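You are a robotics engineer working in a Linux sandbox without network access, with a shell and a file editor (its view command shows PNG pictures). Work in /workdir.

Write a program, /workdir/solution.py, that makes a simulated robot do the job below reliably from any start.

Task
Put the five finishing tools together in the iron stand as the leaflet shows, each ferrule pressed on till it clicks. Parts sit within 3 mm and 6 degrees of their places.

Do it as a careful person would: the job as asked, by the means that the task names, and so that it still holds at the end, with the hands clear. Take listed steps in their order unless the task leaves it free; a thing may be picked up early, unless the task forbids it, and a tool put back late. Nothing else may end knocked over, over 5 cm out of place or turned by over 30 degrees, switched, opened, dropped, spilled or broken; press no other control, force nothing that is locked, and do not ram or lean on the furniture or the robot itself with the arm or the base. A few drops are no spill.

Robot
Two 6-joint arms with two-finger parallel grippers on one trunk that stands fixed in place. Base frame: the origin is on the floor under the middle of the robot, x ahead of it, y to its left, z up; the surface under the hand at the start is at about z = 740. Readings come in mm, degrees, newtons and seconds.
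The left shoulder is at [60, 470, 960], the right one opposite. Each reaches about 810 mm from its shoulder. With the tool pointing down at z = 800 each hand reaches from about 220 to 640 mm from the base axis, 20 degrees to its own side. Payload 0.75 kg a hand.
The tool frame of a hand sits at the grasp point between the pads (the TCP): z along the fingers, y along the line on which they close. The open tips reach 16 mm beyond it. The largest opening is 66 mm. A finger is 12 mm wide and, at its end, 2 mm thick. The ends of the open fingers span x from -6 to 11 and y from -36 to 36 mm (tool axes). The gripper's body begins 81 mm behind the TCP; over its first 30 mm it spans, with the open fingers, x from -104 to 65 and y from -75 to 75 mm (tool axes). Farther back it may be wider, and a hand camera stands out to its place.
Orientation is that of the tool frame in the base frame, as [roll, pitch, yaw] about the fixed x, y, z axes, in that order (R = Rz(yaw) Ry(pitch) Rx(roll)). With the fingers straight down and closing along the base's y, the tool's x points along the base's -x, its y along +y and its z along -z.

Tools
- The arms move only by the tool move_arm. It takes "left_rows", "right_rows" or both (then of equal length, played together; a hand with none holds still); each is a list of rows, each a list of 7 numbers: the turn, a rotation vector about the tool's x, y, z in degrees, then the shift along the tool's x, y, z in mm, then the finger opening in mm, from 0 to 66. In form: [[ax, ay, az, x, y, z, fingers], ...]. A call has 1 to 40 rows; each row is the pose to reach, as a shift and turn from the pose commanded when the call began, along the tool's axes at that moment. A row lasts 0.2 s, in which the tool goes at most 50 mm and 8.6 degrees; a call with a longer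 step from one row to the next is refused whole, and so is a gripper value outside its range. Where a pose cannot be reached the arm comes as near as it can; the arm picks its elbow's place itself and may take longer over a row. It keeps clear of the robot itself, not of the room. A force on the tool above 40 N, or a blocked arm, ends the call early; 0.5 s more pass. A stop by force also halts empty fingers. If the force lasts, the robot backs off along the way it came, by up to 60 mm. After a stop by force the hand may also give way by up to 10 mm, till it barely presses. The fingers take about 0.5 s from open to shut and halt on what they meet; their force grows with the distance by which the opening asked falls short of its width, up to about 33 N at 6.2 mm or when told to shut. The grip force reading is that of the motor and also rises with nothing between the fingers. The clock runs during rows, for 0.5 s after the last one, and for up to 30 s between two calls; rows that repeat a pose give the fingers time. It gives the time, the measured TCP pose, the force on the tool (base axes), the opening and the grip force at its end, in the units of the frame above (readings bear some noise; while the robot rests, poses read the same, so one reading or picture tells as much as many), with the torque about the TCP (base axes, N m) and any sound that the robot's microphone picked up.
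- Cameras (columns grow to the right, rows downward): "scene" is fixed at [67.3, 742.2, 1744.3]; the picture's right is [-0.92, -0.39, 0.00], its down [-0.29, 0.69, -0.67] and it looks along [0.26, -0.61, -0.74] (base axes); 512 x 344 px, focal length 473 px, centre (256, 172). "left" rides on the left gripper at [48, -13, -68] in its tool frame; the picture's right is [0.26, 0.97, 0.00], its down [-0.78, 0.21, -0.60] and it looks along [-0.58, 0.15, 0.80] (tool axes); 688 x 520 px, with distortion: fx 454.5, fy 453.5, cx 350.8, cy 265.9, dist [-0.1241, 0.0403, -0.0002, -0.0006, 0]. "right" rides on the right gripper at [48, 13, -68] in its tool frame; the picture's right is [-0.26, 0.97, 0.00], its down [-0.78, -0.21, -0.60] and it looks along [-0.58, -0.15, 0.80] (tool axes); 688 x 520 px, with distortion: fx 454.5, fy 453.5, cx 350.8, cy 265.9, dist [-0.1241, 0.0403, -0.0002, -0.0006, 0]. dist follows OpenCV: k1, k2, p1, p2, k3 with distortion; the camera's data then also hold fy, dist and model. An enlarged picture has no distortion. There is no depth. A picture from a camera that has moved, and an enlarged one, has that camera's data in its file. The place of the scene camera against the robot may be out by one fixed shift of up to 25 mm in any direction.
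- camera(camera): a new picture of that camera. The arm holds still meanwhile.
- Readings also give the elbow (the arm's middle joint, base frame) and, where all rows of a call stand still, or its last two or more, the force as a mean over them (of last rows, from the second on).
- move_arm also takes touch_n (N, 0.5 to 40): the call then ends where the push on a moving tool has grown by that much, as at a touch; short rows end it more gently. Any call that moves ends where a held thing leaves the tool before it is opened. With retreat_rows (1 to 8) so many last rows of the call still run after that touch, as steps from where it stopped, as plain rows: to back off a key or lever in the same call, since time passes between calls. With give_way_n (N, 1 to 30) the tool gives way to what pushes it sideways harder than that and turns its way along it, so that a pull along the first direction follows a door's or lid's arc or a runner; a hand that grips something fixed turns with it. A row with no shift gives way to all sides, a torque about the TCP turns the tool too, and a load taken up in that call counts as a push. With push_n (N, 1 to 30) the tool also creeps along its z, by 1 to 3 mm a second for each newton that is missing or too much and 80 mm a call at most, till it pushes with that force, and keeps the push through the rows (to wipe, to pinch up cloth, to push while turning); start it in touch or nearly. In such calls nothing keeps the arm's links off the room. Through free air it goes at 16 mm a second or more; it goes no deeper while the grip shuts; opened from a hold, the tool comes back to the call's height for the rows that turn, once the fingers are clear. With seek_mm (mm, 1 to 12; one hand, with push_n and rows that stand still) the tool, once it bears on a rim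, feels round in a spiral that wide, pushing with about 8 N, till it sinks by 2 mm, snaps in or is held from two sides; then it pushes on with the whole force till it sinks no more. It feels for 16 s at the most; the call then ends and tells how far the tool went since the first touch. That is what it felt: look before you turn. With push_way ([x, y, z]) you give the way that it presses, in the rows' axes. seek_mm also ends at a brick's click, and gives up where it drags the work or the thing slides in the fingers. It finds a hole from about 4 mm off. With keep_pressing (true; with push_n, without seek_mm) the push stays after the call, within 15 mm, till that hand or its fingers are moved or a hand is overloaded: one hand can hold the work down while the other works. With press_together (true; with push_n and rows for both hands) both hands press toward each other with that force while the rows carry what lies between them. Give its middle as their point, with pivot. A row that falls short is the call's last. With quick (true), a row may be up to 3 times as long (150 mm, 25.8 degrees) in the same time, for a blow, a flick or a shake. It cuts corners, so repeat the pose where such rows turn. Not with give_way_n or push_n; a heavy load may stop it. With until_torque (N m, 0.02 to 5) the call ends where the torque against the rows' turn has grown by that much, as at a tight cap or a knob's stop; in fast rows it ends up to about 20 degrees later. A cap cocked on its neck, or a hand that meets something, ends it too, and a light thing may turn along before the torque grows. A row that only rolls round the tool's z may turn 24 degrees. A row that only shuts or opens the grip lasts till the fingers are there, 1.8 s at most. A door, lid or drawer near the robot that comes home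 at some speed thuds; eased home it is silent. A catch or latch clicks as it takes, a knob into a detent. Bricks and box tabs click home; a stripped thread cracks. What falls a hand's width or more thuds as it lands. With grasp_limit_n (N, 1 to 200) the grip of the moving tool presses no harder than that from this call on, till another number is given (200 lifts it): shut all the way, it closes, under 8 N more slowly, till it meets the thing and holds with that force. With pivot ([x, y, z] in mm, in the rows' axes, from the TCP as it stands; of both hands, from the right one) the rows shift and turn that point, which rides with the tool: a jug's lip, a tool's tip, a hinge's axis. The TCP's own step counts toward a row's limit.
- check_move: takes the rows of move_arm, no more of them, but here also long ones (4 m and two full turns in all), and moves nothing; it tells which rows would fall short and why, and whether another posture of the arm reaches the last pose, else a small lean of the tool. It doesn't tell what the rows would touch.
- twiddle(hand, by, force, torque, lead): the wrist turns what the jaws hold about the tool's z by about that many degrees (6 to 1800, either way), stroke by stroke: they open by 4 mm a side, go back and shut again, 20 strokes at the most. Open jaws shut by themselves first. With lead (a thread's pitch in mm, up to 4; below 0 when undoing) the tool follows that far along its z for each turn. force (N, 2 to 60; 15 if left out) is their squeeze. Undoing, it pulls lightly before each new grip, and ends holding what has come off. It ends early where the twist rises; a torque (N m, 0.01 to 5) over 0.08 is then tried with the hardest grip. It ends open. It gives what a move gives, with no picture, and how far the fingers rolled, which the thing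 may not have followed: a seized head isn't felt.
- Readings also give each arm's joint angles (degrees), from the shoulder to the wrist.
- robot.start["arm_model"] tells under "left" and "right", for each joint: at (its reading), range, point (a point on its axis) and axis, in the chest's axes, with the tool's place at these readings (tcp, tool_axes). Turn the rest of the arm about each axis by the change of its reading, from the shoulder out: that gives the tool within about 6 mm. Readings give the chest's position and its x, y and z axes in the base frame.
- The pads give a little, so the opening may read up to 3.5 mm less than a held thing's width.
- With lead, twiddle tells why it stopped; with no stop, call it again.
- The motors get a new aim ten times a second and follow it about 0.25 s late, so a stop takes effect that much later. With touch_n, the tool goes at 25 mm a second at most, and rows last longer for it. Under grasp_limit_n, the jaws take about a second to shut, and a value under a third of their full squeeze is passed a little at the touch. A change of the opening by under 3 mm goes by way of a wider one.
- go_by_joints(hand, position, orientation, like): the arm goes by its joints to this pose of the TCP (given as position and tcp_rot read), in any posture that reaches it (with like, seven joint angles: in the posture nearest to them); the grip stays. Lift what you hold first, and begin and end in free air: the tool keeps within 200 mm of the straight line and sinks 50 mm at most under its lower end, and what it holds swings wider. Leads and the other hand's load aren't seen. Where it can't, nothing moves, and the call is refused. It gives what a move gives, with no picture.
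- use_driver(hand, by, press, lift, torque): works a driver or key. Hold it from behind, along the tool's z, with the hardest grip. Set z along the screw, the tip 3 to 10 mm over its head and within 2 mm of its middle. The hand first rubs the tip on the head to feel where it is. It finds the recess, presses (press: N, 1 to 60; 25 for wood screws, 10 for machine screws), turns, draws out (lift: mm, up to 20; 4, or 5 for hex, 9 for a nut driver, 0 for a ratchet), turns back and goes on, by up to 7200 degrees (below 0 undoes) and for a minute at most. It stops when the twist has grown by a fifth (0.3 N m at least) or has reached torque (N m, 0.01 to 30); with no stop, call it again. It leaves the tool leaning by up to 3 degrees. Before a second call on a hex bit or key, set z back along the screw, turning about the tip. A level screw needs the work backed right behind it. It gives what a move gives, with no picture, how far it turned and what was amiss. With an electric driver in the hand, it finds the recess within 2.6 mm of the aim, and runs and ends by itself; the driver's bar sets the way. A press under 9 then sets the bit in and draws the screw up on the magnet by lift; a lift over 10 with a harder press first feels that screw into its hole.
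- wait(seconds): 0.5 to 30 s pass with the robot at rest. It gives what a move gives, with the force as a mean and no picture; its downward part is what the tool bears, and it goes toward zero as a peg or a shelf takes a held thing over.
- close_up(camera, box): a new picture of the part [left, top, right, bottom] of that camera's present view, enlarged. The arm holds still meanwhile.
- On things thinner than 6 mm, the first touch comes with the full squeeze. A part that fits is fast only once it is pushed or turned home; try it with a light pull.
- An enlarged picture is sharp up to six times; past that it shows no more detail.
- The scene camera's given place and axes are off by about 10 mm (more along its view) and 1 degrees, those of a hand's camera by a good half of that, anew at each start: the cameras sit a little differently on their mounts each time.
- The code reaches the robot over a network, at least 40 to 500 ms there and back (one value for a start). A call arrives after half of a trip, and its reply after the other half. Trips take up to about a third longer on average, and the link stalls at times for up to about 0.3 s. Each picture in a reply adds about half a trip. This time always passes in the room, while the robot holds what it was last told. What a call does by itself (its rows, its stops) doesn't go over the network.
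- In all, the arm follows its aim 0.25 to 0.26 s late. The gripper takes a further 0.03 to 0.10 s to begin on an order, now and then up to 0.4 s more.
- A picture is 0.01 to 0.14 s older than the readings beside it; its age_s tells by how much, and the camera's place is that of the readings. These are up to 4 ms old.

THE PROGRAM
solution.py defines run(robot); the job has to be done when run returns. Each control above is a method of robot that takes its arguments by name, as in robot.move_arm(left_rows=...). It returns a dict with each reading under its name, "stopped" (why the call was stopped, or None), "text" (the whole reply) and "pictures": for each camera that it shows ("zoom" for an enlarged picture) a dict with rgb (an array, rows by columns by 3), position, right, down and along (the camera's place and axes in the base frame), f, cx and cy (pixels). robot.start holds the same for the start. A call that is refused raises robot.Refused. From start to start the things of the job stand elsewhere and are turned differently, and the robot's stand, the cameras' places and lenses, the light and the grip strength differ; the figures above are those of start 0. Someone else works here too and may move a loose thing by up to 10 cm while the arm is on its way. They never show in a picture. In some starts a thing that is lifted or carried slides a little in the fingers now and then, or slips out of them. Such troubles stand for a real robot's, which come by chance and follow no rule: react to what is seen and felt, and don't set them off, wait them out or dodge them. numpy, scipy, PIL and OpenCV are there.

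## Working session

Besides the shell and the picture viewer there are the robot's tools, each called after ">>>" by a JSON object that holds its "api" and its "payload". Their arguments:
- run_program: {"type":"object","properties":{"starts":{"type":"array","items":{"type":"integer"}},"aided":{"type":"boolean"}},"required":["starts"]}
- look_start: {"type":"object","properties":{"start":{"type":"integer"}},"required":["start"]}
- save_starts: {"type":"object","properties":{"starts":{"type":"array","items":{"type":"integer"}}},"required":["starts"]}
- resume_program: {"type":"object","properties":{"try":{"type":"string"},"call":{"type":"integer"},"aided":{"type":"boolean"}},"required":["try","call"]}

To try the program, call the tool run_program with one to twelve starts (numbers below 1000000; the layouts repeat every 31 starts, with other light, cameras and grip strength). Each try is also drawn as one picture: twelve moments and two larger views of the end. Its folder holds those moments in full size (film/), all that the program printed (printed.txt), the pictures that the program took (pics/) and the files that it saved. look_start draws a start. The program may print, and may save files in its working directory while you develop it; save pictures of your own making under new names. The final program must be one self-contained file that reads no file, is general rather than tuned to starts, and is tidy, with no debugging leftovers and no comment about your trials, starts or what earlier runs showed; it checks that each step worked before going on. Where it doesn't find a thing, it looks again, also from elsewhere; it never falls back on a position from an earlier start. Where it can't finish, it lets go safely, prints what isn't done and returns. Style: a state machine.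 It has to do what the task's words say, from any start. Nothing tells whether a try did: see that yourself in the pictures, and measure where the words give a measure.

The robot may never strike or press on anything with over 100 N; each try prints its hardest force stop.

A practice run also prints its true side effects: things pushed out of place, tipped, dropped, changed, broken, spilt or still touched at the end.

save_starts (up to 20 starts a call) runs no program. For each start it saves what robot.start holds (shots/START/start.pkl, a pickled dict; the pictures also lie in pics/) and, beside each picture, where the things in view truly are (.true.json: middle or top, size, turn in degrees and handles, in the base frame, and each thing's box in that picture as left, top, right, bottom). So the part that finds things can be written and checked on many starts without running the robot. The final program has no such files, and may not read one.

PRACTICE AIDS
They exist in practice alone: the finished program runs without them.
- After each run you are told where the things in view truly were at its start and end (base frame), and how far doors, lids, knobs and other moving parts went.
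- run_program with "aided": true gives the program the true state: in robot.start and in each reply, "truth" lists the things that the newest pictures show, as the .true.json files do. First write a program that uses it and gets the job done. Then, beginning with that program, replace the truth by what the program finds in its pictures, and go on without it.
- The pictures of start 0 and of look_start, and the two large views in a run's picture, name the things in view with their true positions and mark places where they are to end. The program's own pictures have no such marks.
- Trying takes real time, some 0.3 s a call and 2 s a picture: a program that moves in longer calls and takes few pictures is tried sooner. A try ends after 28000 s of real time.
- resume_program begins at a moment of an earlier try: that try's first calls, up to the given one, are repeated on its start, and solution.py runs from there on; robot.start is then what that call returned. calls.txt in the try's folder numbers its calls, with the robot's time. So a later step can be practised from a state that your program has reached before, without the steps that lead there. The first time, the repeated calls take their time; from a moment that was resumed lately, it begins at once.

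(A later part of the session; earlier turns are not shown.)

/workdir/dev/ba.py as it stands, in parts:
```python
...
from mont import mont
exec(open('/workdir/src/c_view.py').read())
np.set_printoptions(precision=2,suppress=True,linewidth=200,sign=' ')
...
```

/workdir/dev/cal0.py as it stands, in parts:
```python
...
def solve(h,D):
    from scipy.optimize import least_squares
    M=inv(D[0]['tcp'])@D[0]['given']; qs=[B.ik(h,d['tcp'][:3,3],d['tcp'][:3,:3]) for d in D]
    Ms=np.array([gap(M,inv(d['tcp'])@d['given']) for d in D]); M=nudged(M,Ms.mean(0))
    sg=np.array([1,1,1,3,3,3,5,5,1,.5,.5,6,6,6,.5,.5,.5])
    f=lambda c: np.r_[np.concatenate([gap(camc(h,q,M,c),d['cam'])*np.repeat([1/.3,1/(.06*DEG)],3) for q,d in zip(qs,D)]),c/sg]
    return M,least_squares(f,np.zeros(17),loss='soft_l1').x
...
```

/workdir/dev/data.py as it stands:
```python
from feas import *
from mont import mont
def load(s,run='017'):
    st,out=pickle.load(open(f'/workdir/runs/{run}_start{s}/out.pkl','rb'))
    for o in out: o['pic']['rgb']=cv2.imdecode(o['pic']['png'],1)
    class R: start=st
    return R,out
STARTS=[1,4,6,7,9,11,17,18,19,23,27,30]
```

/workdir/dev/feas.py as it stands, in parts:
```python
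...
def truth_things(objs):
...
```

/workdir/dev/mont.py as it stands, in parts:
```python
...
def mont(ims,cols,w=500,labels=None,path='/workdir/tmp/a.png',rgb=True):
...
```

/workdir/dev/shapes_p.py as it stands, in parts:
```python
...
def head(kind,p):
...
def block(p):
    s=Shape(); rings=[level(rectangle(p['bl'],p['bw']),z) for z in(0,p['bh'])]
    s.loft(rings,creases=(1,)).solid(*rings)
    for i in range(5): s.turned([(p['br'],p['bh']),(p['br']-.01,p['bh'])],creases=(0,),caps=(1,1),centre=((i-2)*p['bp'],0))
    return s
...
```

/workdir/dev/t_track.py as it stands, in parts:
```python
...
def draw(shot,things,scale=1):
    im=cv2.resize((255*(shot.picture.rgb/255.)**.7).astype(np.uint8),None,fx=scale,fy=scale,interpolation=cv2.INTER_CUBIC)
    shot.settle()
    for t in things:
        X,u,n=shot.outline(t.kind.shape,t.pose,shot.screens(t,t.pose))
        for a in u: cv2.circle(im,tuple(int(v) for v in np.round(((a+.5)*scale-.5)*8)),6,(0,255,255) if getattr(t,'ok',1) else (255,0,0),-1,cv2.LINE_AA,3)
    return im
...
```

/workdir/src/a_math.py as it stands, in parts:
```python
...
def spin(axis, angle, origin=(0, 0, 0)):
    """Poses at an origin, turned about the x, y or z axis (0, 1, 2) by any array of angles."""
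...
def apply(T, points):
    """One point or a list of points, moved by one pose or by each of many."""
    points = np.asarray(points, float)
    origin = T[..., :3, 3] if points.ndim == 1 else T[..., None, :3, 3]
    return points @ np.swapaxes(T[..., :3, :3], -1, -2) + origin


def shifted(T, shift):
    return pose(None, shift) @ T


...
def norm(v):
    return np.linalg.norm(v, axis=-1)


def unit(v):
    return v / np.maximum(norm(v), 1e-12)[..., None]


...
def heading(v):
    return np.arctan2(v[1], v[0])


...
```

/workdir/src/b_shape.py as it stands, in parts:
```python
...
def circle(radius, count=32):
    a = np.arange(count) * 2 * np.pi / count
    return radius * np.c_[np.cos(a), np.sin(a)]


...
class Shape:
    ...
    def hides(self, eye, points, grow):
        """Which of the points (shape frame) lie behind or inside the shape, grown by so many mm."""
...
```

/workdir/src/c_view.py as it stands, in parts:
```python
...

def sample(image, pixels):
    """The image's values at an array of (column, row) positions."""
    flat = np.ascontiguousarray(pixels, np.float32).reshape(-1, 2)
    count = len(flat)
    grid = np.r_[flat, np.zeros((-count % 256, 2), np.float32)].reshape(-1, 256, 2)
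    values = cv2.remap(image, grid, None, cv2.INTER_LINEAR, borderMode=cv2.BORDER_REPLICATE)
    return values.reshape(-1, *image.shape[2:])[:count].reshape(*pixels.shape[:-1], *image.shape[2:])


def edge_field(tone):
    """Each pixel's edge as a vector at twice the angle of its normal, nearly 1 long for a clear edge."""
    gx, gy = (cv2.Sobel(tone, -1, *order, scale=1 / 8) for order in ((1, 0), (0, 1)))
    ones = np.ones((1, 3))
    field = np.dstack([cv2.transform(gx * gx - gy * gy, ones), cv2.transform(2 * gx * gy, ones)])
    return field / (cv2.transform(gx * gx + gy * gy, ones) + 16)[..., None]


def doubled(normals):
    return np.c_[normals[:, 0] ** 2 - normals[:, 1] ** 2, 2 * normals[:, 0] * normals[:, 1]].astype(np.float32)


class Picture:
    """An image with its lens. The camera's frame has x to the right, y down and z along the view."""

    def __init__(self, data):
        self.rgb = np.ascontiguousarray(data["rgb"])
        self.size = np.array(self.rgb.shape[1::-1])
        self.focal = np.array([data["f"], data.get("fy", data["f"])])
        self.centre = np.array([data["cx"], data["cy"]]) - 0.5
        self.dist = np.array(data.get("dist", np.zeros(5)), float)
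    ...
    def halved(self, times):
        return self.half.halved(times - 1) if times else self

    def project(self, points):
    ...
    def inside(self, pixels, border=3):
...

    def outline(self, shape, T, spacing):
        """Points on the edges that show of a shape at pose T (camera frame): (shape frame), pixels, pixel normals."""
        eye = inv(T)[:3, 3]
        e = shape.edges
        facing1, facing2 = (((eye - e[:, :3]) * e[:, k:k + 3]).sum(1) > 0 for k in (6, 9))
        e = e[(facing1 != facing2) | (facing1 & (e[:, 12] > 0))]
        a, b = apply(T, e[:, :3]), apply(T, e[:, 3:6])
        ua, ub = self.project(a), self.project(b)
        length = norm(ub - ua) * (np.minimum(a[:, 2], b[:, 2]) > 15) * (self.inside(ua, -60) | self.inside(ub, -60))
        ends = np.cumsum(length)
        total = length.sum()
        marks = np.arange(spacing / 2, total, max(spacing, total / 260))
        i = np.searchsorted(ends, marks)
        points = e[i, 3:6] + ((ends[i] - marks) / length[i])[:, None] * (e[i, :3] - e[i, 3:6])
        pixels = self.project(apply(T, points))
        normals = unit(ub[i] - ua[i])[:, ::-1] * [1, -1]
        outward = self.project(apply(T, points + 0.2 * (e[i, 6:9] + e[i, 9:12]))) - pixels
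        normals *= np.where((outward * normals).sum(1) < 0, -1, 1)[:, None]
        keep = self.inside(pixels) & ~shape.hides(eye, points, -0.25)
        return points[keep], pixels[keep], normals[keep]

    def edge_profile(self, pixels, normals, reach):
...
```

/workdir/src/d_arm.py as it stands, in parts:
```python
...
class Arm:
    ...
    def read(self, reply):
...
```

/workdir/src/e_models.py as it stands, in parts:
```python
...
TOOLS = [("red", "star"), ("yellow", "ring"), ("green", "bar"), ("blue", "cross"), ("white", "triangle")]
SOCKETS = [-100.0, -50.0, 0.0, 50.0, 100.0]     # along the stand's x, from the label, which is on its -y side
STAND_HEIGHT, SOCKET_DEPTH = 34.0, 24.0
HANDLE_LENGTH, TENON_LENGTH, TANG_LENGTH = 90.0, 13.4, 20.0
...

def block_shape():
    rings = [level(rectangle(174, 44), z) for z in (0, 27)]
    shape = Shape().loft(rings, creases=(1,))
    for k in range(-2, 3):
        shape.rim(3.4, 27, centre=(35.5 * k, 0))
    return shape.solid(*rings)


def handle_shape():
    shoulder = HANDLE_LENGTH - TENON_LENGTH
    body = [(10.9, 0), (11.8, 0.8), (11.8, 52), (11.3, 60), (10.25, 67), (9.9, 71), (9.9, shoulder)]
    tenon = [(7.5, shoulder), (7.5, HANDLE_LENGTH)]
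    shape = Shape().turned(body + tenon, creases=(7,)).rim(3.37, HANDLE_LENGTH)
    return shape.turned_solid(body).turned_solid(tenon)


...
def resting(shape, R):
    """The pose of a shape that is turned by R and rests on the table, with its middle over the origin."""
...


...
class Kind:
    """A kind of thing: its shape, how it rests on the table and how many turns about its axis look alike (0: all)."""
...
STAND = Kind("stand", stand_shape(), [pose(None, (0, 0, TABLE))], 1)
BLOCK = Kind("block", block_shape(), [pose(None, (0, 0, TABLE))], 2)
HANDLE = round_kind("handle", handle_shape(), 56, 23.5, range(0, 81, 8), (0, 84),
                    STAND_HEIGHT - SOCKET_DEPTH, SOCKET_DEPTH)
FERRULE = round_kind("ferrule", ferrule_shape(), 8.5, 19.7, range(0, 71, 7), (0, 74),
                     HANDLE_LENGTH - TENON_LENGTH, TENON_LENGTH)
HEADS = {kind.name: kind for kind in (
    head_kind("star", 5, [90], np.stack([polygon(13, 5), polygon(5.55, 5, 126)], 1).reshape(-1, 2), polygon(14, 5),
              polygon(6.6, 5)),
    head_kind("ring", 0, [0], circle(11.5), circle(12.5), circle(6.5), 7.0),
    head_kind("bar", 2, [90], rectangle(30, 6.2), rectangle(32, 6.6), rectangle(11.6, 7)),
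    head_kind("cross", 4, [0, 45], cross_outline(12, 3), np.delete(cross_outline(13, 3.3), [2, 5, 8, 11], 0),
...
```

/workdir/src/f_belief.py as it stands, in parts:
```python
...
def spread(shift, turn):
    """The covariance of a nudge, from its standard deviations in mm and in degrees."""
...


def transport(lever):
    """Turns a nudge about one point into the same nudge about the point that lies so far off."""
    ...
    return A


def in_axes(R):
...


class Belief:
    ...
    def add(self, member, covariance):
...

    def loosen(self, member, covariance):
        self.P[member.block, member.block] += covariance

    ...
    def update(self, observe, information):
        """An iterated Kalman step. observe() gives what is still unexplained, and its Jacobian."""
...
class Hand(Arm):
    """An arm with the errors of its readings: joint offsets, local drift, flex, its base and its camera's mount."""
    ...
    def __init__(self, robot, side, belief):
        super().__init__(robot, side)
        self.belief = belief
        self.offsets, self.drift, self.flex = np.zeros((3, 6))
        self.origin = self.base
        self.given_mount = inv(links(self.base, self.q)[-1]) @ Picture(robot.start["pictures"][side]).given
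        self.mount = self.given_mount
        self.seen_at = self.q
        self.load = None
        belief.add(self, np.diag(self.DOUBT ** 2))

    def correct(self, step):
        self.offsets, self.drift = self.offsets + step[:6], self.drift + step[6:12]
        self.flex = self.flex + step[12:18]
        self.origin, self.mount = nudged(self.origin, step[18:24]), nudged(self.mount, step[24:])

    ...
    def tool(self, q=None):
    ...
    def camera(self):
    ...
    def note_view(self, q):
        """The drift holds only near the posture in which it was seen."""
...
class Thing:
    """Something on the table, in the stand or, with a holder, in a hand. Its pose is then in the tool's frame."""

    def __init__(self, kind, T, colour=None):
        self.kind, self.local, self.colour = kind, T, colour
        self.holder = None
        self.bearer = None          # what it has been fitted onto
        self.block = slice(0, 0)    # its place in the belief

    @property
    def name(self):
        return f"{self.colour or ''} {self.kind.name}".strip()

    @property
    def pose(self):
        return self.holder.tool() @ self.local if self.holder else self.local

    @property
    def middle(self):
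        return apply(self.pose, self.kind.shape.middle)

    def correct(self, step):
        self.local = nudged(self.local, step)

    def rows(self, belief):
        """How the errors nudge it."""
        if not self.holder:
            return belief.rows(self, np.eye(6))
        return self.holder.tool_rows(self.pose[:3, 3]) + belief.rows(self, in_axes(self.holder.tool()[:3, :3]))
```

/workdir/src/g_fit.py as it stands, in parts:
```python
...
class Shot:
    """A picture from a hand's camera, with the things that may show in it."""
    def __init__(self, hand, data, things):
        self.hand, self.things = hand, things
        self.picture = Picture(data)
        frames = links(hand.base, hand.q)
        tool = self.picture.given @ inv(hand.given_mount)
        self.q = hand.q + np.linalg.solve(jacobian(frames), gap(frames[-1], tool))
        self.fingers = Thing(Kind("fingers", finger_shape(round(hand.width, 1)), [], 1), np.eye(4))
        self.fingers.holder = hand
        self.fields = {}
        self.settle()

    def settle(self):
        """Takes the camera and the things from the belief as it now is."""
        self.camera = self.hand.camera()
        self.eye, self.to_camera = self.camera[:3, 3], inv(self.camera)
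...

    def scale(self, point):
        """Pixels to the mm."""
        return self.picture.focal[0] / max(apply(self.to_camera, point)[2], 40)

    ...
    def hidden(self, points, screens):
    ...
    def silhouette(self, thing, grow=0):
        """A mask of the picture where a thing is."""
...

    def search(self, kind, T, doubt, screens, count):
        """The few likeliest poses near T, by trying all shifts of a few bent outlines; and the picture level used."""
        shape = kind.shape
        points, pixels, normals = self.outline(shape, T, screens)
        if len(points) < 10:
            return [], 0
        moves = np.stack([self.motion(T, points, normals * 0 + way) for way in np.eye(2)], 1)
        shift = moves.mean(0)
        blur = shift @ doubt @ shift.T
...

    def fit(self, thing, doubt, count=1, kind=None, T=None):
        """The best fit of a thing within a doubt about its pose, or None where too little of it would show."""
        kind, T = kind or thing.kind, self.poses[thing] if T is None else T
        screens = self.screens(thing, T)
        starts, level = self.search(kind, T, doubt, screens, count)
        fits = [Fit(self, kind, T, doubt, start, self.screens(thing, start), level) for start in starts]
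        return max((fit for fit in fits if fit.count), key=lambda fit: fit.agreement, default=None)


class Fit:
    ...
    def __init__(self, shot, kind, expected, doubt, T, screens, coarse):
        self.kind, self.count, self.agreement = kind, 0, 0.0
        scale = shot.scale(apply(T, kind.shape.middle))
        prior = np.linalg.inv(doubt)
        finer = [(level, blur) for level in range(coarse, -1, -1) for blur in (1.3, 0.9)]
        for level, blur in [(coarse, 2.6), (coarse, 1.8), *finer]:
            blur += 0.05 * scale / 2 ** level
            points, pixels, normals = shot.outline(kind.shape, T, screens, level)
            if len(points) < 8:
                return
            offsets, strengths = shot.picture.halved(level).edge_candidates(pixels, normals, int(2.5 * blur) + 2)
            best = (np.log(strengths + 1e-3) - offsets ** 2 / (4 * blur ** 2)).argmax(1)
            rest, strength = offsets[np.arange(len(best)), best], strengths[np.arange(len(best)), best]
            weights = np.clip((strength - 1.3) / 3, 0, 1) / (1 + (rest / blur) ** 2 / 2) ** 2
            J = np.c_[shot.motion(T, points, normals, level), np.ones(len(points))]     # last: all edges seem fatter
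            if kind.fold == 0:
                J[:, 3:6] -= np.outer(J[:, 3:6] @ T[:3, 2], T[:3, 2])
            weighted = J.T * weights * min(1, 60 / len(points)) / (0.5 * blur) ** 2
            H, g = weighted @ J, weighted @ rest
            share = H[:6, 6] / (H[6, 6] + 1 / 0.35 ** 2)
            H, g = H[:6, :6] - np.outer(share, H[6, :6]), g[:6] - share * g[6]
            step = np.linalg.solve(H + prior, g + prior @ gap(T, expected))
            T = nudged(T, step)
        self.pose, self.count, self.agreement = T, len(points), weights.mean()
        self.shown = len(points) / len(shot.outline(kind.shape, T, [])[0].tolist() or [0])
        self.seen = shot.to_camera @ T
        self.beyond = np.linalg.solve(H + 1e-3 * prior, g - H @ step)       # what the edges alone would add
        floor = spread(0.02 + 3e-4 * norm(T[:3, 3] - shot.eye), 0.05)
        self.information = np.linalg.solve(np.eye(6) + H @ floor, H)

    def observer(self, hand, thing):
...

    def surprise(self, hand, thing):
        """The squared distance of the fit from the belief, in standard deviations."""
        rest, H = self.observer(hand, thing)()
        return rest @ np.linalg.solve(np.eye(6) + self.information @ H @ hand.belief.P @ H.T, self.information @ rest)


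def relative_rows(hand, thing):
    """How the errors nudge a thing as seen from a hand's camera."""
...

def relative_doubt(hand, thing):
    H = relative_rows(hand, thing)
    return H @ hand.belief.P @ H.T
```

View /workdir/tmp/a.png

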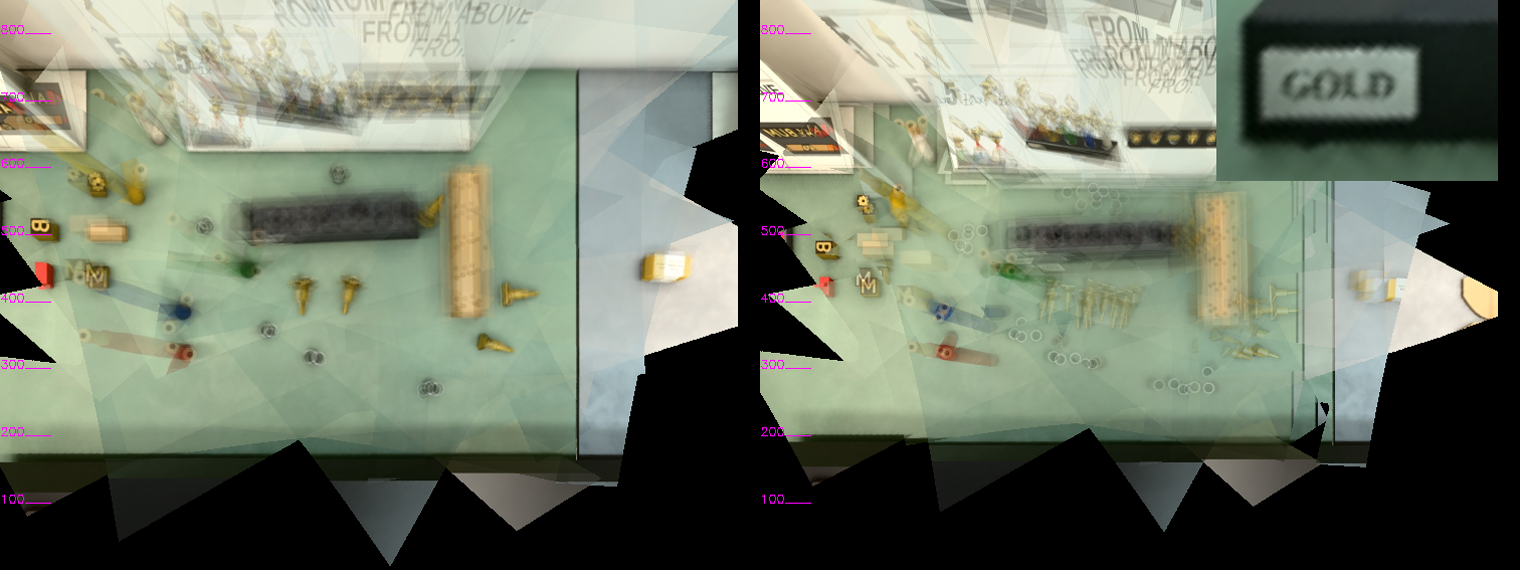

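```bash
cd /workdir
python - <<'E'
p='/workdir/src/e_models.py'; s=open(p).read()
a=s.index('def block_shape'); b=s.index('def handle_shape'); s=s[:a]+s[b:]
s=s.replace('BLOCK = Kind("block", block_shape(), [pose(None, (0, 0, TABLE))], 2)\n','')
s=s.replace('''STAND_HEIGHT, SOCKET_DEPTH =''','''LABEL = np.array([(x, -24, z) for x in range(-115, -80, 4) for z in (12, 14, 19, 24, 26)], float)
STAND_HEIGHT, SOCKET_DEPTH =''')
open(p,'w').write(s)

p='/workdir/src/c_view.py'; s=open(p).read()
s=s.replace('''class Picture:''','''def tints(rgb):
    """Each pixel as the logarithms of red over green, of blue over green and of green."""
    logs = np.log(cv2.GaussianBlur(rgb.astype(np.float32), (0, 0), 0.9) + 4)
    return cv2.transform(logs, np.array([[1.0, -1, 0], [0, -1, 1], [0, 1, 0]]))


def table_tint(tint, guess, reach):
    """The table's tint in a picture: the commonest one near a guess."""
    some = tint[::5, ::5].reshape(-1, 3)
    some = some[some[:, 2] > 4]
    for radius in np.geomspace(reach, 0.025, 4):
        near = some[norm((some[:, :2] - guess[:2]) * [1, 0.7]) < radius]
        if len(near) < 400:
            break
        guess = np.median(near, axis=0)
    return guess


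def paints(tint):
    """Each pixel's index in PAINTS, from its tint less the table's."""
    a, b, light = np.moveaxis(tint, -1, 0)
    grey = (a > 0.05) & (a < 0.22) & (b > -0.17)
    warm = (a > 0.17) & (a < 0.5)
    rules = {"table": (abs(a) <= 0.05) & (b > -0.14) & (b < 0.055) & (light > -1.1),
             "red": (a > 0.55) & (b < -0.2), "green": (a < -0.2) & (b < -0.25), "blue": (a < -0.12) & (b > 0.25),
             "yellow": warm & (b < -0.48) & (light > -1.25), "white": grey & (light > -0.5),
             "wood": warm & (b < -0.02) & (light > -0.45), "dark": light < -0.5}
    return np.select(list(rules.values()), [PAINTS.index(name) for name in rules]).astype(np.uint8)


class Picture:''')
s=s.replace('''def sample(image''','''PAINTS = ["other", "table", "red", "green", "blue", "yellow", "white", "wood", "dark"]      # brass counts as yellow
TABLE_TINT = np.array([-0.07, -0.23, 5.05])


def sample(image''',1)
s=s.replace("def sample(image, pixels):","def sample(image, pixels, blend=cv2.INTER_LINEAR):").replace("None, cv2.INTER_LINEAR, borderMode","None, blend, borderMode")
s=s.replace("    grid = np.r_[flat, np.zeros((-count % 256, 2), np.float32)]","    grid = np.r_[flat, np.zeros((256 - count % 256, 2), np.float32)]")
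open(p,'w').write(s)

p='/workdir/src/f_belief.py'; s=open(p).read()
s=s.replace('''    def loosen(self''','''    def remove(self, member):
        self.P = np.delete(np.delete(self.P, member.block, 0), member.block, 1)
        self.members.remove(member)
        start = 0
        for other in self.members:
            other.block = slice(start, start + other.block.stop - other.block.start)
            start = other.block.stop

    def loosen(self''',1)
s=s.replace('''        self.load = None
        belief''','''        self.table_tint = None      # as its camera shows it
        self.finger_views = 0
        self.load = None
        belief''')
s=s.replace('''    def __init__(self, kind, T, colour=None):
        self.kind, self.local, self.colour = kind, T, colour
''','''    def __init__(self, kind, T, colour=None):
        self.kind, self.local, self.colour = kind, T, colour
        self.hits = self.misses = 0         # how often pictures showed it, and how often they have not since
        self.likeness = {}                  # of a head: the evidence for each motif
''')
s=s.replace('''    def correct(self, step):
        self.local''','''    @property
    def freedom(self):
        """The covariance of how it may give by about a mm."""
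        if self.holder:
            return spread(0.8, 3)
        if self.bearer:
            return spread((0.4, 0.4, 1), (0.5, 0.5, 4))
        if self.kind is STAND:
            return spread((1, 1, 0.005), (0.002, 0.002, 0.5))
        if abs(self.local[2, 2]) > 0.97:
            return spread((1, 1, 0.01), (0.02, 0.02, 4))
        return spread((1, 1, 0.3), (1.5, 1.5, 2.5))

    def correct(self, step):
        self.local''')
open(p,'w').write(s)

p='/workdir/src/g_fit.py'; s=open(p).read()
s=s.replace('''        self.fields = {}
        self.settle()
''','''        self.fields = {}
        tint = tints(self.picture.rgb)
        first = hand.table_tint is None
        hand.table_tint = table_tint(tint, TABLE_TINT if first else hand.table_tint, 0.1 if first else 0.035)
        self.paints = paints(tint - hand.table_tint.astype(np.float32))
''')
s=s.replace('''    def scale(self, point):''','''    def in_view(self, points):
        local = apply(self.to_camera, points)
        return (local[..., 2] > 0.6 * norm(local)) & self.picture.inside(self.picture.project(local))

    def painted(self, *names):
        return np.isin(self.paints, [PAINTS.index(name) for name in names])

    def shares(self, pixels):
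        """How much of each paint there is at some pixels."""
        counts = np.bincount(sample(self.paints, pixels, cv2.INTER_NEAREST), minlength=len(PAINTS))
        return dict(zip(PAINTS, counts / max(len(pixels), 1)))

    def on_level(self, pixels, height):
        """Where the rays through pixels meet a level at a height over the table."""
        rays = self.picture.rays(pixels) @ self.camera[:3, :3].T
        return self.eye + rays * (TABLE + height - self.eye[2]) / np.minimum(rays[..., 2:], -0.05)

    def scale(self, point):''')
s=s.replace('''        self.seen = shot.to_camera @ T
''','''        self.shares = shot.shares(pixels - normals * max(1.2 * scale, 2))
        self.seen = shot.to_camera @ T
''')
s=s.replace('''    def surprise(self, hand, thing):
        """The squared distance of the fit from the belief, in standard deviations."""
        rest, H = self.observer(hand, thing)()
        return rest @ np.linalg.solve(np.eye(6) + self.information @ H @ hand.belief.P @ H.T, self.information @ rest)
''','''    def surprise(self, hand, thing, slack=0.0):
        """The squared distance of the fit from the belief, in standard deviations."""
        rest, H = self.observer(hand, thing)()
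        doubt = H @ hand.belief.P @ H.T + slack
        return rest @ np.linalg.solve(np.eye(6) + self.information @ doubt, self.information @ rest)
''')
s=s.replace('''def relative_doubt(hand, thing):
    H = relative_rows(hand, thing)
    return H @ hand.belief.P @ H.T
''','''def relative_doubt(hand, thing):
    H = relative_rows(hand, thing)
    return H @ hand.belief.P @ H.T


def slack_of(thing):
    """A thing's freedom in the base's axes."""
    A = in_axes(thing.holder.tool()[:3, :3]) if thing.holder else np.eye(6)
    return A @ thing.freedom @ A.T
''')
open(p,'w').write(s)
E
cat > src/h_find.py <<'E'
# ---------------------------------------------------------------------------------------------------------------------
# Finding things that are not known yet
# ---------------------------------------------------------------------------------------------------------------------

COLOURS = [colour for colour, _ in TOOLS]
WORK_AREA = np.array([[175, -400], [800, 540]])


def in_work_area(points):
    return ((points[..., :2] > WORK_AREA[0]) & (points[..., :2] < WORK_AREA[1])).all(-1)


def explained(shot, grow):
    """The mask of the fingers and of all known things."""
    return np.any([shot.silhouette(thing, grow) for thing in shot.poses if shot.may_show(thing)], axis=0)


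def rings(shot, height, radii, mask, least):
    """The centres of level rings of some radii at a height, the clearest first."""
    corners = shot.on_level(shot.picture.size * np.array([[0, 0], [0, 1], [1, 0], [1, 1]]), height)[:, :2]
    low, high = np.maximum(corners.min(0), WORK_AREA[0]), np.minimum(corners.max(0), WORK_AREA[1])
    if (high - low).min() < 30:
        return []
    x, y = np.meshgrid(*map(np.arange, low, high))
    points = np.dstack([x, y, x * 0 + TABLE + height])
    pixels = shot.pixels(points)
    valid = shot.in_view(points) & (sample(mask.view(np.uint8), pixels) > 0)
    field = edge_field(sample(shot.picture.halved(0).tone, pixels)) * valid[..., None]
    offsets = np.stack(np.meshgrid(*[np.arange(-15.0, 16)] * 2), -1).reshape(-1, 2)
    band = sum(np.exp(-(norm(offsets) - radius) ** 2 / 1.2) for radius in radii)
    kernel = (doubled(unit(offsets)) * (band / band.sum())[:, None]).reshape(31, 31, 2)
    score = sum(cv2.filter2D(field[..., k].astype(np.float32), -1, kernel[..., k]) for k in (0, 1))
    peaks = (score > least) & (score == cv2.dilate(score, np.ones((13, 13))))
    return points[peaks][np.argsort(-score[peaks])[:8]]


def blobs(shot, mask, least, most):
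    """The patches of a mask whose area lies between two values (square mm), each as its pixels."""
    count, labels, stats, _ = cv2.connectedComponentsWithStats(cv2.morphologyEx(
        mask.view(np.uint8), cv2.MORPH_CLOSE, np.ones((5, 5))))
    for k in np.flatnonzero(stats[1:, cv2.CC_STAT_AREA] > least) + 1:
        pixels = np.argwhere(labels == k)[:, ::-1]
        middle = shot.on_level(pixels.mean(0), 10)
        if least < len(pixels) / shot.scale(middle) ** 2 < most and in_work_area(middle):
            yield pixels


def try_poses(shot, kind, poses, give, count=2):
    """The best fit of a kind from a few of many rough poses; give is how far off they may be, in mm."""
    scored = [(shot.roughly(kind.shape, T), k) for k, T in enumerate(poses)] if len(poses) > count else None
    chosen = [poses[k] for _, k in sorted(scored, reverse=True)[:count]] if scored else poses
    fits = []
    for T in chosen:
        thing = Thing(kind, T)
        fits.append(shot.fit(thing, relative_doubt(shot.hand, thing) + thing.freedom * give ** 2, T=T, wide=give))
    return max((fit for fit in fits if fit), key=lambda fit: fit.agreement, default=None)


def find_stand(shot):
    holes = rings(shot, STAND_HEIGHT - 1, [12.4], ~explained(shot, 2), 0.4)
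    pairs = [(a, b) for a, b in itertools.combinations(holes, 2) if abs(norm(b - a) - 50) < 5]
    poses = [pose(rz(heading(b - a)), (*a[:2], TABLE)) @ pose(None, (-x, 0, 0))
             for a, b in pairs[:3] for x in SOCKETS[:-1]]
    fit = try_poses(shot, STAND, poses, 3, 3)
    if fit and fit.agreement > 0.6 and fit.shown > 0.6 and fit.count > 150 and fit.shares["dark"] > 0.6:
        yield fit, None


def handle_colour(fit):
    colour = max(COLOURS, key=lambda colour: fit.shares[colour] * (0.5 if colour == "white" else 1))
    return colour if fit.shares[colour] > 0.25 else None


def find_standing_handles(shot):
    wood = cv2.dilate((shot.painted("wood") & ~explained(shot, 2)).view(np.uint8), np.ones((7, 7))).view(bool)
    for top in rings(shot, HANDLE_LENGTH, [7.5, 3.4], wood, 0.3) if wood.any() else ():
        fit = try_poses(shot, HANDLE, [pose(None, (*top[:2], TABLE))], 1.5)
        if fit and fit.agreement > 0.58 and fit.shown > 0.6 and handle_colour(fit):
            yield fit, handle_colour(fit)


def steel(fit):
    return sum(fit.shares[name] for name in ("white", "table", "dark", "other")) > 0.85 and fit.shares["white"] > 0.12


def on_bare_table(shot, fit, share):
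    """Whether the table shows round so much of a fit."""
    around = apply(fit.pose, fit.kind.shape.middle) + level(circle(fit.kind.shape.radius + 4), 0)
    around = around[shot.in_view(around) & ~shot.hidden(around, shot.poses)]
    return shot.shares(shot.pixels(around))["table"] > share


def find_standing_ferrules(shot):
    for top in rings(shot, 13.5, [9.85, 7.7], ~explained(shot, 2), 0.27):
        fit = try_poses(shot, FERRULE, [pose(None, (*top[:2], TABLE))], 1.5)
        if fit and fit.agreement > 0.55 and fit.shown > 0.7 and steel(fit) and on_bare_table(shot, fit, 0.4):
            yield fit, None


def placed(shot, pixels, rests, shape, step):
    """Each of some rests, turned every so many degrees and set where a patch of the picture shows."""
    turned = [spin(2, turn) @ rest for rest in rests for turn in np.arange(0, 360, step) * DEG]
    spots = [shot.on_level((pixels.min(0) + pixels.max(0) + 2 * pixels.mean(0)) / 4, apply(T, shape.middle)[2] - TABLE)
             for T in turned]
    return [shifted(T, (*spot[:2], 0)) for T, spot in zip(turned, spots)]


def find_heads(shot, kinds, leaning):
    for pixels in blobs(shot, shot.painted("yellow") & ~explained(shot, 2), 170, 1900):
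        if shot.shares(cv2.convexHull(pixels)[:, 0] * 1.3 - 0.3 * pixels.mean(0))["table"] < 0.2:
            continue
        fits = [try_poses(shot, kind, placed(shot, pixels, kind.rests, kind.shape, 15), 3, 1 + (kind.fold == 0))
                for kind in kinds]
        if leaning and max((fit.agreement for fit in fits if fit), default=0) < 0.6:
            for kind in leaning:
                rolls = np.arange(0, 360 / kind.fold, 30) * DEG if kind.fold else [0]
                rests = [resting(kind.shape, ry(tilt * DEG) @ rz(roll)) for tilt in range(30, 131, 20) for roll in rolls]
                fits.append(try_poses(shot, kind, placed(shot, pixels, rests, kind.shape, 20), 6, 4))
        fit = max((fit for fit in fits if fit), key=lambda fit: fit.agreement, default=None)
        if fit and fit.agreement > 0.55 and fit.shown > 0.7 and fit.shares["yellow"] > 0.4:
            yield fit, None


def find_lying_handles(shot, colours):
    for colour in colours:
        for pixels in blobs(shot, shot.painted(colour, "wood") & ~explained(shot, 2), 700, 3500):
            fit = try_poses(shot, HANDLE, placed(shot, pixels, HANDLE.rests[1:], HANDLE.shape, 8), 3)
            if fit and fit.agreement > 0.6 and fit.shown > 0.6 and handle_colour(fit) == colour:
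                yield fit, colour


def find_lying_ferrules(shot):
    for pixels in blobs(shot, shot.painted("white", "dark", "other") & ~explained(shot, 2), 50, 700):
        fit = try_poses(shot, FERRULE, placed(shot, pixels, FERRULE.rests[1:], FERRULE.shape, 20)[:9], 3, 3)
        if fit and fit.agreement > 0.55 and fit.shown > 0.7 and steel(fit) and on_bare_table(shot, fit, 0.5):
            yield fit, None


# ---------------------------------------------------------------------------------------------------------------------
# The world: all that the pictures have told
# ---------------------------------------------------------------------------------------------------------------------

class World:
    def __init__(self, robot):
        self.robot = robot
        self.belief = Belief()
        self.hands = [Hand(robot, side, self.belief) for side in SHOULDERS]
        self.things = []
        self.label_evidence = 0.0

    def all(self, kind, colour=None):
        return [thing for thing in self.things if thing.kind is kind and colour in (None, thing.colour)]

    @property
    def stand(self):
        return next(iter(self.all(STAND)), None)

    def forget(self, thing):
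        self.things.remove(thing)
        self.belief.remove(thing)

    def digest(self, hand, data):
        """Brings the belief up to date with a picture."""
        shot = Shot(hand, data, self.things)
        hand.note_view(shot.q)
        shot.settle()
        if hand.finger_views < 3 and not hand.load:
            hand.finger_views += bool(self.track(shot, shot.fingers))
        order = sorted(self.things, key=lambda thing: (thing.misses, thing.hits < 2, -thing.kind.shape.radius))
        shot.fits = {thing: self.track(shot, thing) for thing in order if shot.may_show(thing)}
        for thing in order:
            if thing.misses >= min(thing.hits, 2) and not (thing.holder or thing.bearer or thing.kind is STAND):
                self.forget(thing)
        shot.settle()
        if shot.fits.get(self.stand):
            self.read_label(shot)
        return shot

    def track(self, shot, thing):
        """Finds a known thing in a picture, where it was or near it."""
        doubt = 2 * relative_doubt(shot.hand, thing) + spread(0.15, 0.15)
        for give in (0.3, 3.5) if thing is not shot.fingers else (0,):
            fit = shot.fit(thing, doubt + slack_of(thing) * give ** 2, 2)
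            if not fit or fit.count < 25 or fit.shown < 0.2:
                return None
            if fit.agreement > (0.5 if fit.shown > 0.4 else 0.6):
                self.absorb(shot, thing, fit)
                return fit
        thing.misses += fit.shown > 0.6 and fit.count > 50 and fit.agreement < 0.42
        return None

    def absorb(self, shot, thing, fit):
        """Updates the belief by a fit. What is too surprising is put down to the thing having given."""
        gives = [0, 0.2, 0.5, 1.2, 3, 7] if thing in self.things else [0]
        surprises = [fit.surprise(shot.hand, thing, slack_of(thing) * give ** 2) for give in gives]
        k = next(k for k, surprise in enumerate(surprises) if surprise < max(18, surprises[-1] + 10))
        if gives[k]:
            self.belief.loosen(thing, thing.freedom * gives[k] ** 2)
        self.belief.update(fit.observer(shot.hand, thing), fit.information / max(surprises[k] / 12, 1))
        thing.hits, thing.misses = thing.hits + 1, 0
        shot.settle()

    def read_label(self, shot):
        """Turns the stand's frame so that the label is where it belongs."""
        stand = self.stand
        for sign, T in ((1, stand.pose), (-1, stand.pose @ spin(2, np.pi))):
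            points = apply(T, LABEL)
            facing = -unit(shot.eye - points.mean(0)) @ T[:3, 1]
            points = points[shot.in_view(points) & ~shot.hidden(points, shot.screens(stand, T))]
            if facing * shot.scale(T[:3, 3]) > 0.35 and len(points) > 15:
                light = sample(shot.picture.tone, shot.pixels(points)).mean(-1)
                beside = apply(T, LABEL + [44, 0, 0])
                beside = beside[shot.in_view(beside) & ~shot.hidden(beside, shot.screens(stand, T))]
                if len(beside) > 10:
                    contrast = np.median(light) - np.median(sample(shot.picture.tone, shot.pixels(beside)).mean(-1))
                    self.label_evidence += sign * np.clip(contrast / 25 - 1, -1, 1)
        if self.label_evidence < 0:
            stand.local, self.label_evidence = stand.local @ spin(2, np.pi), -self.label_evidence

    def discover(self, shot, thorough=False):
        """Adds what a picture shows beyond the known things."""
        colours = [colour for colour in COLOURS if not self.all(HANDLE, colour)]
        heads = [kind for kind in HEADS.values() if not self.all(kind)]
        finders = [find_stand(shot) if not self.stand else (), find_standing_handles(shot),
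                   find_lying_handles(shot, colours) if thorough else (),
                   find_heads(shot, HEADS.values(), heads if thorough else []), find_standing_ferrules(shot),
                   find_lying_ferrules(shot) if thorough and len(self.all(FERRULE)) < 5 else ()]
        for fit, colour in itertools.chain(*finders):
            thing = Thing(fit.kind, fit.start, colour)
            if all(norm(other.middle - thing.middle) > 9 for other in self.things):
                self.things.append(thing)
                self.belief.add(thing, thing.freedom * fit.give ** 2 + spread((60, 60, 0), (0, 0, 10)))
                self.absorb(shot, thing, fit)
E
python - <<'E'
p='/workdir/src/g_fit.py'; s=open(p).read()
s=s.replace('''    def painted(self''','''    def may_show(self, thing):
        middle, radius = apply(self.to_camera @ self.poses[thing], thing.kind.shape.middle), thing.kind.shape.radius
        border = -(radius + 15) * self.picture.focal[0] / max(middle[2] - radius, 1)
        return middle[2] + radius > 0.6 * norm(middle) and self.picture.inside(self.picture.project(middle), border)

    def painted(self''')
s=s.replace('''    def search(self, kind, T''','''    def roughly(self, shape, T):
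        """How well a shape lies on the picture's edges, at the best of some shifts by a few mm."""
        level = int(np.clip(np.log2(self.scale(T[:3, 3]) / 0.65), 0, 3))
        _, pixels, normals = self.picture.halved(level).outline(shape, self.to_camera @ T, 2.5, exact=False)
        shifts = np.array(list(itertools.product(range(-4, 5), repeat=2)))
        field = sample(self.field(level), pixels + shifts[:, None])
        return (field * doubled(normals)).sum((1, 2)).max() / (len(pixels) + 8)

    def search(self, kind, T''')
s=s.replace('''    def search(self, kind, T, doubt, screens, count):''','''    def search(self, kind, T, doubt, screens, count):''')
s=s.replace('''    def fit(self, thing, doubt, count=1, kind=None, T=None):
        """The best fit of a thing within a doubt about its pose, or None where too little of it would show."""
        kind, T = kind or thing.kind, self.poses[thing] if T is None else T
        screens = self.screens(thing, T)
        starts, level = self.search(kind, T, doubt, screens, count)
''','''    def fit(self, thing, doubt, count=1, pinned=False):
        """The best fit of a thing within a doubt about its pose, or None where too little of it would show.
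        Pinned, its place in the picture is about right even though the camera's is in doubt."""
        kind, T = thing.kind, thing.pose
        sight = unit(thing.middle - self.eye)
        across = np.c_[np.linalg.svd(sight[None])[2][1:], np.zeros((2, 3))] @ transport(thing.middle - T[:3, 3])
        if pinned:
            doubt = np.linalg.inv(np.linalg.inv(doubt) + across.T @ across / 3.5 ** 2)
        starts, level = self.search(kind, T, doubt, self.screens(thing, T), count)
''')
s=s.replace('''        self.kind, self.count, self.agreement = kind, 0, 0.0
''','''        self.kind, self.expected, self.count, self.agreement = kind, expected, 0, 0.0
''')
open(p,'w').write(s)
p='/workdir/src/c_view.py'; s=open(p).read()
s=s.replace("def outline(self, shape, T, spacing):","def outline(self, shape, T, spacing, exact=True):")
s=s.replace("keep = self.inside(pixels) & ~shape.hides(eye, points, -0.25)","keep = self.inside(pixels)\n        if exact:\n            keep &= ~shape.hides(eye, points, -0.25)")
open(p,'w').write(s)
p='/workdir/src/h_find.py'; s=open(p).read()
s=s.replace('''    fits = []
    for T in chosen:
        thing = Thing(kind, T)
        fits.append(shot.fit(thing, relative_doubt(shot.hand, thing) + thing.freedom * give ** 2, T=T, wide=give))
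    return max((fit for fit in fits if fit), key=lambda fit: fit.agreement, default=None)
''','''    things = [Thing(kind, T) for T in chosen]
    return best_fit(shot.fit(thing, relative_doubt(shot.hand, thing) + thing.freedom * give ** 2 + spread(0.1, 0.1),
                             pinned=True) for thing in things)
''')
s=s.replace('''def try_poses(''','''def best_fit(fits):
    return max(filter(None, fits), key=lambda fit: fit.agreement, default=None)


def try_poses(''')
s=s.replace("fit = max((fit for fit in fits if fit), key=lambda fit: fit.agreement, default=None)","fit = best_fit(fits)")
s=s.replace("Thing(fit.kind, fit.start, colour)","Thing(fit.kind, fit.expected, colour)").replace("thing.freedom * fit.give ** 2 + spread((60","thing.freedom * 5 ** 2 + spread((60")
open(p,'w').write(s)
E
cat > dev/t_find.py <<'E'
from t_track import *
def compare(W,s):
    T=truth_things(L[s%31]); txt=[]
    A=[(t,min([u for u in W.things if u.kind is t.kind and u.colour==t.colour] or [None],key=lambda u:norm(u.middle-t.middle) if u else 0)) for t in T]
    d=np.array([u.middle-t.middle for t,u in A if u and t.kind.name not in HEADS and norm(u.middle-t.middle)<25]); d=np.median(d,0) if len(d) else 0
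    used=[]
    for t in T:
        u=min(W.things,key=lambda u:norm((u.middle-d-t.middle)[:2])); e=norm((u.middle-d-t.middle)[:2])
        if e>9: txt.append('MISSING '+t.name); continue
        used.append(u)
        if u.name!=t.name: txt.append(f'{t.name}->{u.name}')
        elif t.kind is STAND and abs(gap(t.pose,u.pose)[5])>.03: txt.append('FLIP')
        elif e>4.5: txt.append(f'{t.name} off {e:.0f}')
    for u in W.things:
        if u not in used: txt.append(f'EXTRA {u.name}{np.round(u.middle[:2]).astype(int).tolist()}h{u.hits}')
    return f'label {W.label_evidence:.1f} '+'; '.join(txt)
def survey(s,thorough=False):
    R,out=load(s); W=World(R); shots=[]
    for i,o in enumerate(out):
        h=W.hands[o['side']=='right']; h.q=o['q']; h.width=o['w']
        sh=W.digest(h,o['pic']); W.discover(sh,thorough); shots.append(sh)
    return W,shots
if __name__=='__main__':
    for s in list(map(int,sys.argv[1:])) or STARTS:
        t0=time.time(); W,shots=survey(s); print(s,f'{time.time()-t0:.0f}s',compare(W,s),flush=True)
E
cd dev; export OMP_NUM_THREADS=1; python t_find.py
```

```text
1 14s label 0.9 MISSING bar; cross->ring; EXTRA triangle[404, -158]h1
4 12s label 2.0 blue handle->white handle; cross->star
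6 13s label 4.0 cross->star; triangle->ring
7 16s label 3.0 bar->cross
9 15s label 4.0 
11 14s label 3.0 MISSING stand; ring->star; EXTRA stand[466, 242]h8; EXTRA bar[487, 478]h1
17 14s label 6.0 bar->ring; cross->ring
18 15s label 3.0 star->ring; ferrule off 5
19 15s label 2.0 cross->ring; triangle off 5; ferrule off 8; ferrule off 7
23 15s label 2.0 cross off 5; triangle off 5
27 16s label 2.0 star off 6; yellow handle off 5; bar off 6; triangle off 5; EXTRA ferrule[340, 163]h5
30 15s label 2.0 red handle off 6; MISSING star; ring off 7; bar->cross; blue handle off 7; cross->star; ferrule off 8; ferrule off 5; ferrule off 6; ferrule off 5; ferrule off 7; EXTRA ring[520, -210]h5
```

```bash
cd /workdir; python - <<'E'
p='/workdir/src/h_find.py'; s=open(p).read()
s=s.replace('''    def discover(self''','''    def identify(self, shot, head):
        """Weighs which motif a head bears, and takes the likeliest."""
        T, fits = head.pose, {}
        for kind in HEADS.values():
            rolls = [T @ spin(2, roll) for roll in np.arange(0, 360 / (kind.fold or 360), 12) * DEG]
            options = sorted(rolls, key=lambda option: -shot.roughly(kind.shape, option))[:2]
            if not head.holder and not head.bearer:
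                rests = [spin(2, heading(T[:3, 2])) @ rest for rest in kind.rests if abs(rest[2, 2] - T[2, 2]) < 0.3]
                options = options[:2 - len(rests)] + [
                    shifted(rest, (apply(T, 30 * UP) - apply(rest, 30 * UP)) * [1, 1, 0]) for rest in rests]
            doubt = relative_doubt(shot.hand, head) + spread(1.2, 4)
            fits[kind] = best_fit(shot.fit(Thing(kind, option), doubt, instead=head) for option in options)
        if all(fits.values()) and min(fit.shown for fit in fits.values()) > 0.45:
            for kind, fit in fits.items():
                likeness = fit.agreement - 2 * shot.misfit(kind.shape, fit.pose, head)
                head.likeness[kind] = head.likeness.get(kind, 0) + likeness * min(shot.scale(head.middle), 6)
            best = max(head.likeness, key=head.likeness.get)
            if best is not head.kind:
                head.kind, head.local = best, head.local @ inv(T) @ fits[best].expected
                self.belief.loosen(head, spread(1.2, 4))
                self.absorb(shot, head, fits[best])
            return fits

    def discover(self''')
s=s.replace('''        thing.hits, thing.misses = thing.hits + 1, 0
''','''        thing.hits, thing.misses = thing.hits + 1, 0
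        if thing.kind is HANDLE:
            thing.likeness = {colour: thing.likeness.get(colour, 0) + share for colour, share in lacquers(fit).items()}
            thing.colour = max(thing.likeness, key=thing.likeness.get)
''')
s=s.replace('''def handle_colour(fit):
    colour = max(COLOURS, key=lambda colour: fit.shares[colour] * (0.5 if colour == "white" else 1))
    return colour if fit.shares[colour] > 0.25 else None
''','''def lacquers(fit):
    return {colour: fit.shares[colour] * (0.5 if colour == "white" else 1) for colour in COLOURS}
''')
s=s.replace("fit.shown > 0.6 and handle_colour(fit):\n            yield fit, handle_colour(fit)","fit.shown > 0.6 and max(lacquers(fit).values()) > 0.13:\n            yield fit")
s=s.replace("handle_colour(fit) == colour:\n                yield fit, colour","fit.shares[colour] > 0.4:\n                yield fit")
s=s.replace("yield fit, None","yield fit").replace("for fit, colour in itertools","for fit in itertools").replace("fit.expected, colour)","fit.expected)")
open(p,'w').write(s)
p='/workdir/src/g_fit.py'; s=open(p).read()
s=s.replace("count=1, pinned=False):","count=1, pinned=False, instead=None):")
s=s.replace("        kind, T = thing.kind, thing.pose\n","        kind, T = thing.kind, thing.pose\n        screens = lambda place: [other for other in self.screens(thing, place) if other is not instead]\n")
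s=s.replace("self.search(kind, T, doubt, self.screens(thing, T), count)","self.search(kind, T, doubt, screens(T), count)").replace("start, self.screens(thing, start), level)","start, screens(start), level)")
s=s.replace('''    def search(self, kind''','''    def misfit(self, shape, T, instead):
        """The share of a shape's area in which the picture shows brass beyond it or no brass in it."""
        own = self.silhouette(Thing(Kind("", shape, [], 0), T))
        near = cv2.dilate(own.view(np.uint8), np.ones((int(7 * self.scale(T[:3, 3])),) * 2)).view(bool)
        for other in self.screens(instead, instead.pose):
            near &= ~self.silhouette(other, 1)
        wrong = np.where(own, self.painted("table"), self.painted("yellow")) & near
        return cv2.erode(wrong.view(np.uint8), np.ones((2, 2))).sum() / max((own & near).sum(), 1)

    def search(self, kind''')
open(p,'w').write(s)
p='/workdir/dev/t_find.py'; s=open(p).read()
s=s.replace('''    d=np.array([u.middle-t.middle for t,u in A if u and t.kind.name not in HEADS and norm(u.middle-t.middle)<25]); d=np.median(d,0) if len(d) else 0
''','''    A=np.array([[t.middle[:2],u.middle[:2]] for t,u in A if u and t.kind.name not in HEADS and norm(u.middle-t.middle)<25]); m=A.mean(0)
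    a=np.angle((((A[:,1]-m[1])@[1,1j])*np.conj((A[:,0]-m[0])@[1,1j])).sum()); d=0
    for t in T: t.local=spin(2,a,(*m[1],0))@pose(None,(*-m[0],0))@t.local
''')
s=s.replace("W.discover(sh,thorough);","W.discover(sh,thorough)\n        if IDENT is not None:\n            for t in W.things:\n                if t.kind.name in HEADS and sh.fits.get(t): W.identify(sh,t)\n       ")
s=s.replace("def survey","IDENT=1\ndef survey").replace("    return f'label","    txt.append('margins '+' '.join('%s%.2f'%(t.name[:2],np.diff(sorted(t.likeness.values()))[-1]) for t in W.things if t.kind.name in HEADS and t.likeness))\n    return f'label")
open(p,'w').write(s)
E
cd dev; export OMP_NUM_THREADS=1; (python t_find.py 1 4 6 7 9 11 > ../tmp/o1 2>&1 &  python t_find.py 17 18 19 23 27 30 > ../tmp/o2 2>&1; wait); cat ../tmp/o1 ../tmp/o2
```

```text
1 19s label 0.9 MISSING bar; EXTRA triangle[404, -158]h1; margins st1.09 ri0.97 cr0.42 tr0.25
4 18s label 2.0 cross->ring; margins ri0.00 st0.44 ri2.01 tr0.66 ba0.64
6 17s label 4.0 margins ba1.37 st0.88 tr0.73 ri1.31 cr0.08
7 19s label 3.0 bar->cross; margins cr0.45 ri0.17 st0.47 tr0.50
9 20s label 4.0 margins tr1.25 cr0.63 ba1.02 st0.76 ri0.45
11 20s label 0.9 MISSING stand; MISSING red handle; MISSING star; MISSING yellow handle; MISSING ring; MISSING green handle; MISSING bar; MISSING blue handle; cross off 5; MISSING triangle; MISSING ferrule; MISSING ferrule; MISSING ferrule; ferrule off 6; EXTRA stand[483, 248]h10; EXTRA ferrule[570, 115]h10; EXTRA white handle[420, 378]h4; EXTRA yellow handle[354, 167]h3; EXTRA ring[524, -127]h4; EXTRA ferrule[473, 135]h4; EXTRA ferrule[471, 318]h1; EXTRA ferrule[563, 178]h4; EXTRA star[542, -178]h4; EXTRA cross[402, -156]h3; EXTRA bar[372, -44]h2; EXTRA triangle[482, 41]h3; EXTRA blue handle[345, 381]h2; EXTRA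 red handle[570, 319]h1; margins cr0.26 ri0.31 st0.63 cr0.02 ba0.11 tr0.99
17 19s label 6.0 margins tr4.36 st1.33 ba0.65 cr0.43 ri0.08
18 19s label 3.0 margins cr0.29 tr2.78 ri0.93 st0.64 ba0.18
19 20s label 2.0 margins ri1.56 ba2.24 tr2.51 st0.58 cr0.17
23 21s label 2.0 margins st1.52 ba3.29 ri0.16 tr1.18 cr0.91
27 19s label 2.0 EXTRA ferrule[340, 163]h5; margins ba1.43 cr0.65 tr0.95 ri0.67 st0.21
30 20s label 2.0 margins tr3.08 ba1.46 cr0.09 st0.43 ri2.05
```

```bash
cd /workdir/dev; export OMP_NUM_THREADS=1; cat > t1.py <<'E'
from t_find import *
R,out=load(11); W=World(R); ims=[]
for i,o in enumerate(out[:3]):
    h=W.hands[0]; h.q=o['q']; h.width=o['w']; sh=W.digest(h,o['pic']); W.discover(sh); ims.append(draw(sh,W.things)); print(i,[(t.name,t.hits,t.misses,np.round(t.middle[:2]).tolist()) for t in W.things][:4],h.offsets/DEG)
print(L[11][0]['centre'],L[11][0]['yaw'],[o['centre'] for o in L[27] if o['name']=='ferrule'])
import t_find; t_find.IDENT=None
W,shots=survey(27); sh=shots[5]; sh.hand.q=sh.q; ims.append(draw(sh,W.things)); print([(np.round(t.middle[:2]).tolist(),t.hits) for t in W.all(FERRULE)])
mont(ims,2,600)
E
python t1.py
```

```text
0 [('stand', 1, 0, [451.0, 240.0]), ('green handle', 1, 0, [512.0, 174.0]), ('triangle', 1, 0, [499.0, 28.0]), ('ferrule', 1, 0, [539.0, 129.0])] [ 0.03 -0.15 -0.04 -2.22  1.39  0.04]
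1 [('stand', 2, 0, [458.0, 238.0]), ('green handle', 2, 0, [517.0, 171.0]), ('triangle', 2, 0, [499.0, 26.0]), ('ferrule', 1, 0, [542.0, 125.0])] [ 0.08  0.21 -1.23 -2.00  2.08  1.70]
2 [('stand', 3, 0, [456.0, 237.0]), ('green handle', 3, 0, [515.0, 169.0]), ('triangle', 2, 0, [496.0, 24.0]), ('ferrule', 1, 0, [540.0, 123.0])] [-0.28  0.50 -1.01 -1.90  1.93  1.74]
[513.0, 241.0, 757.0] 175.0 [[624.0, 31.0, 747.0], [462.0, 117.0, 747.0], [592.0, -27.0, 747.0], [364.0, 246.0, 747.0]]
[([465.0, 122.0], 9), ([628.0, 38.0], 9), ([597.0, -21.0], 9), ([364.0, 250.0], 4), ([340.0, 163.0], 5)]
```

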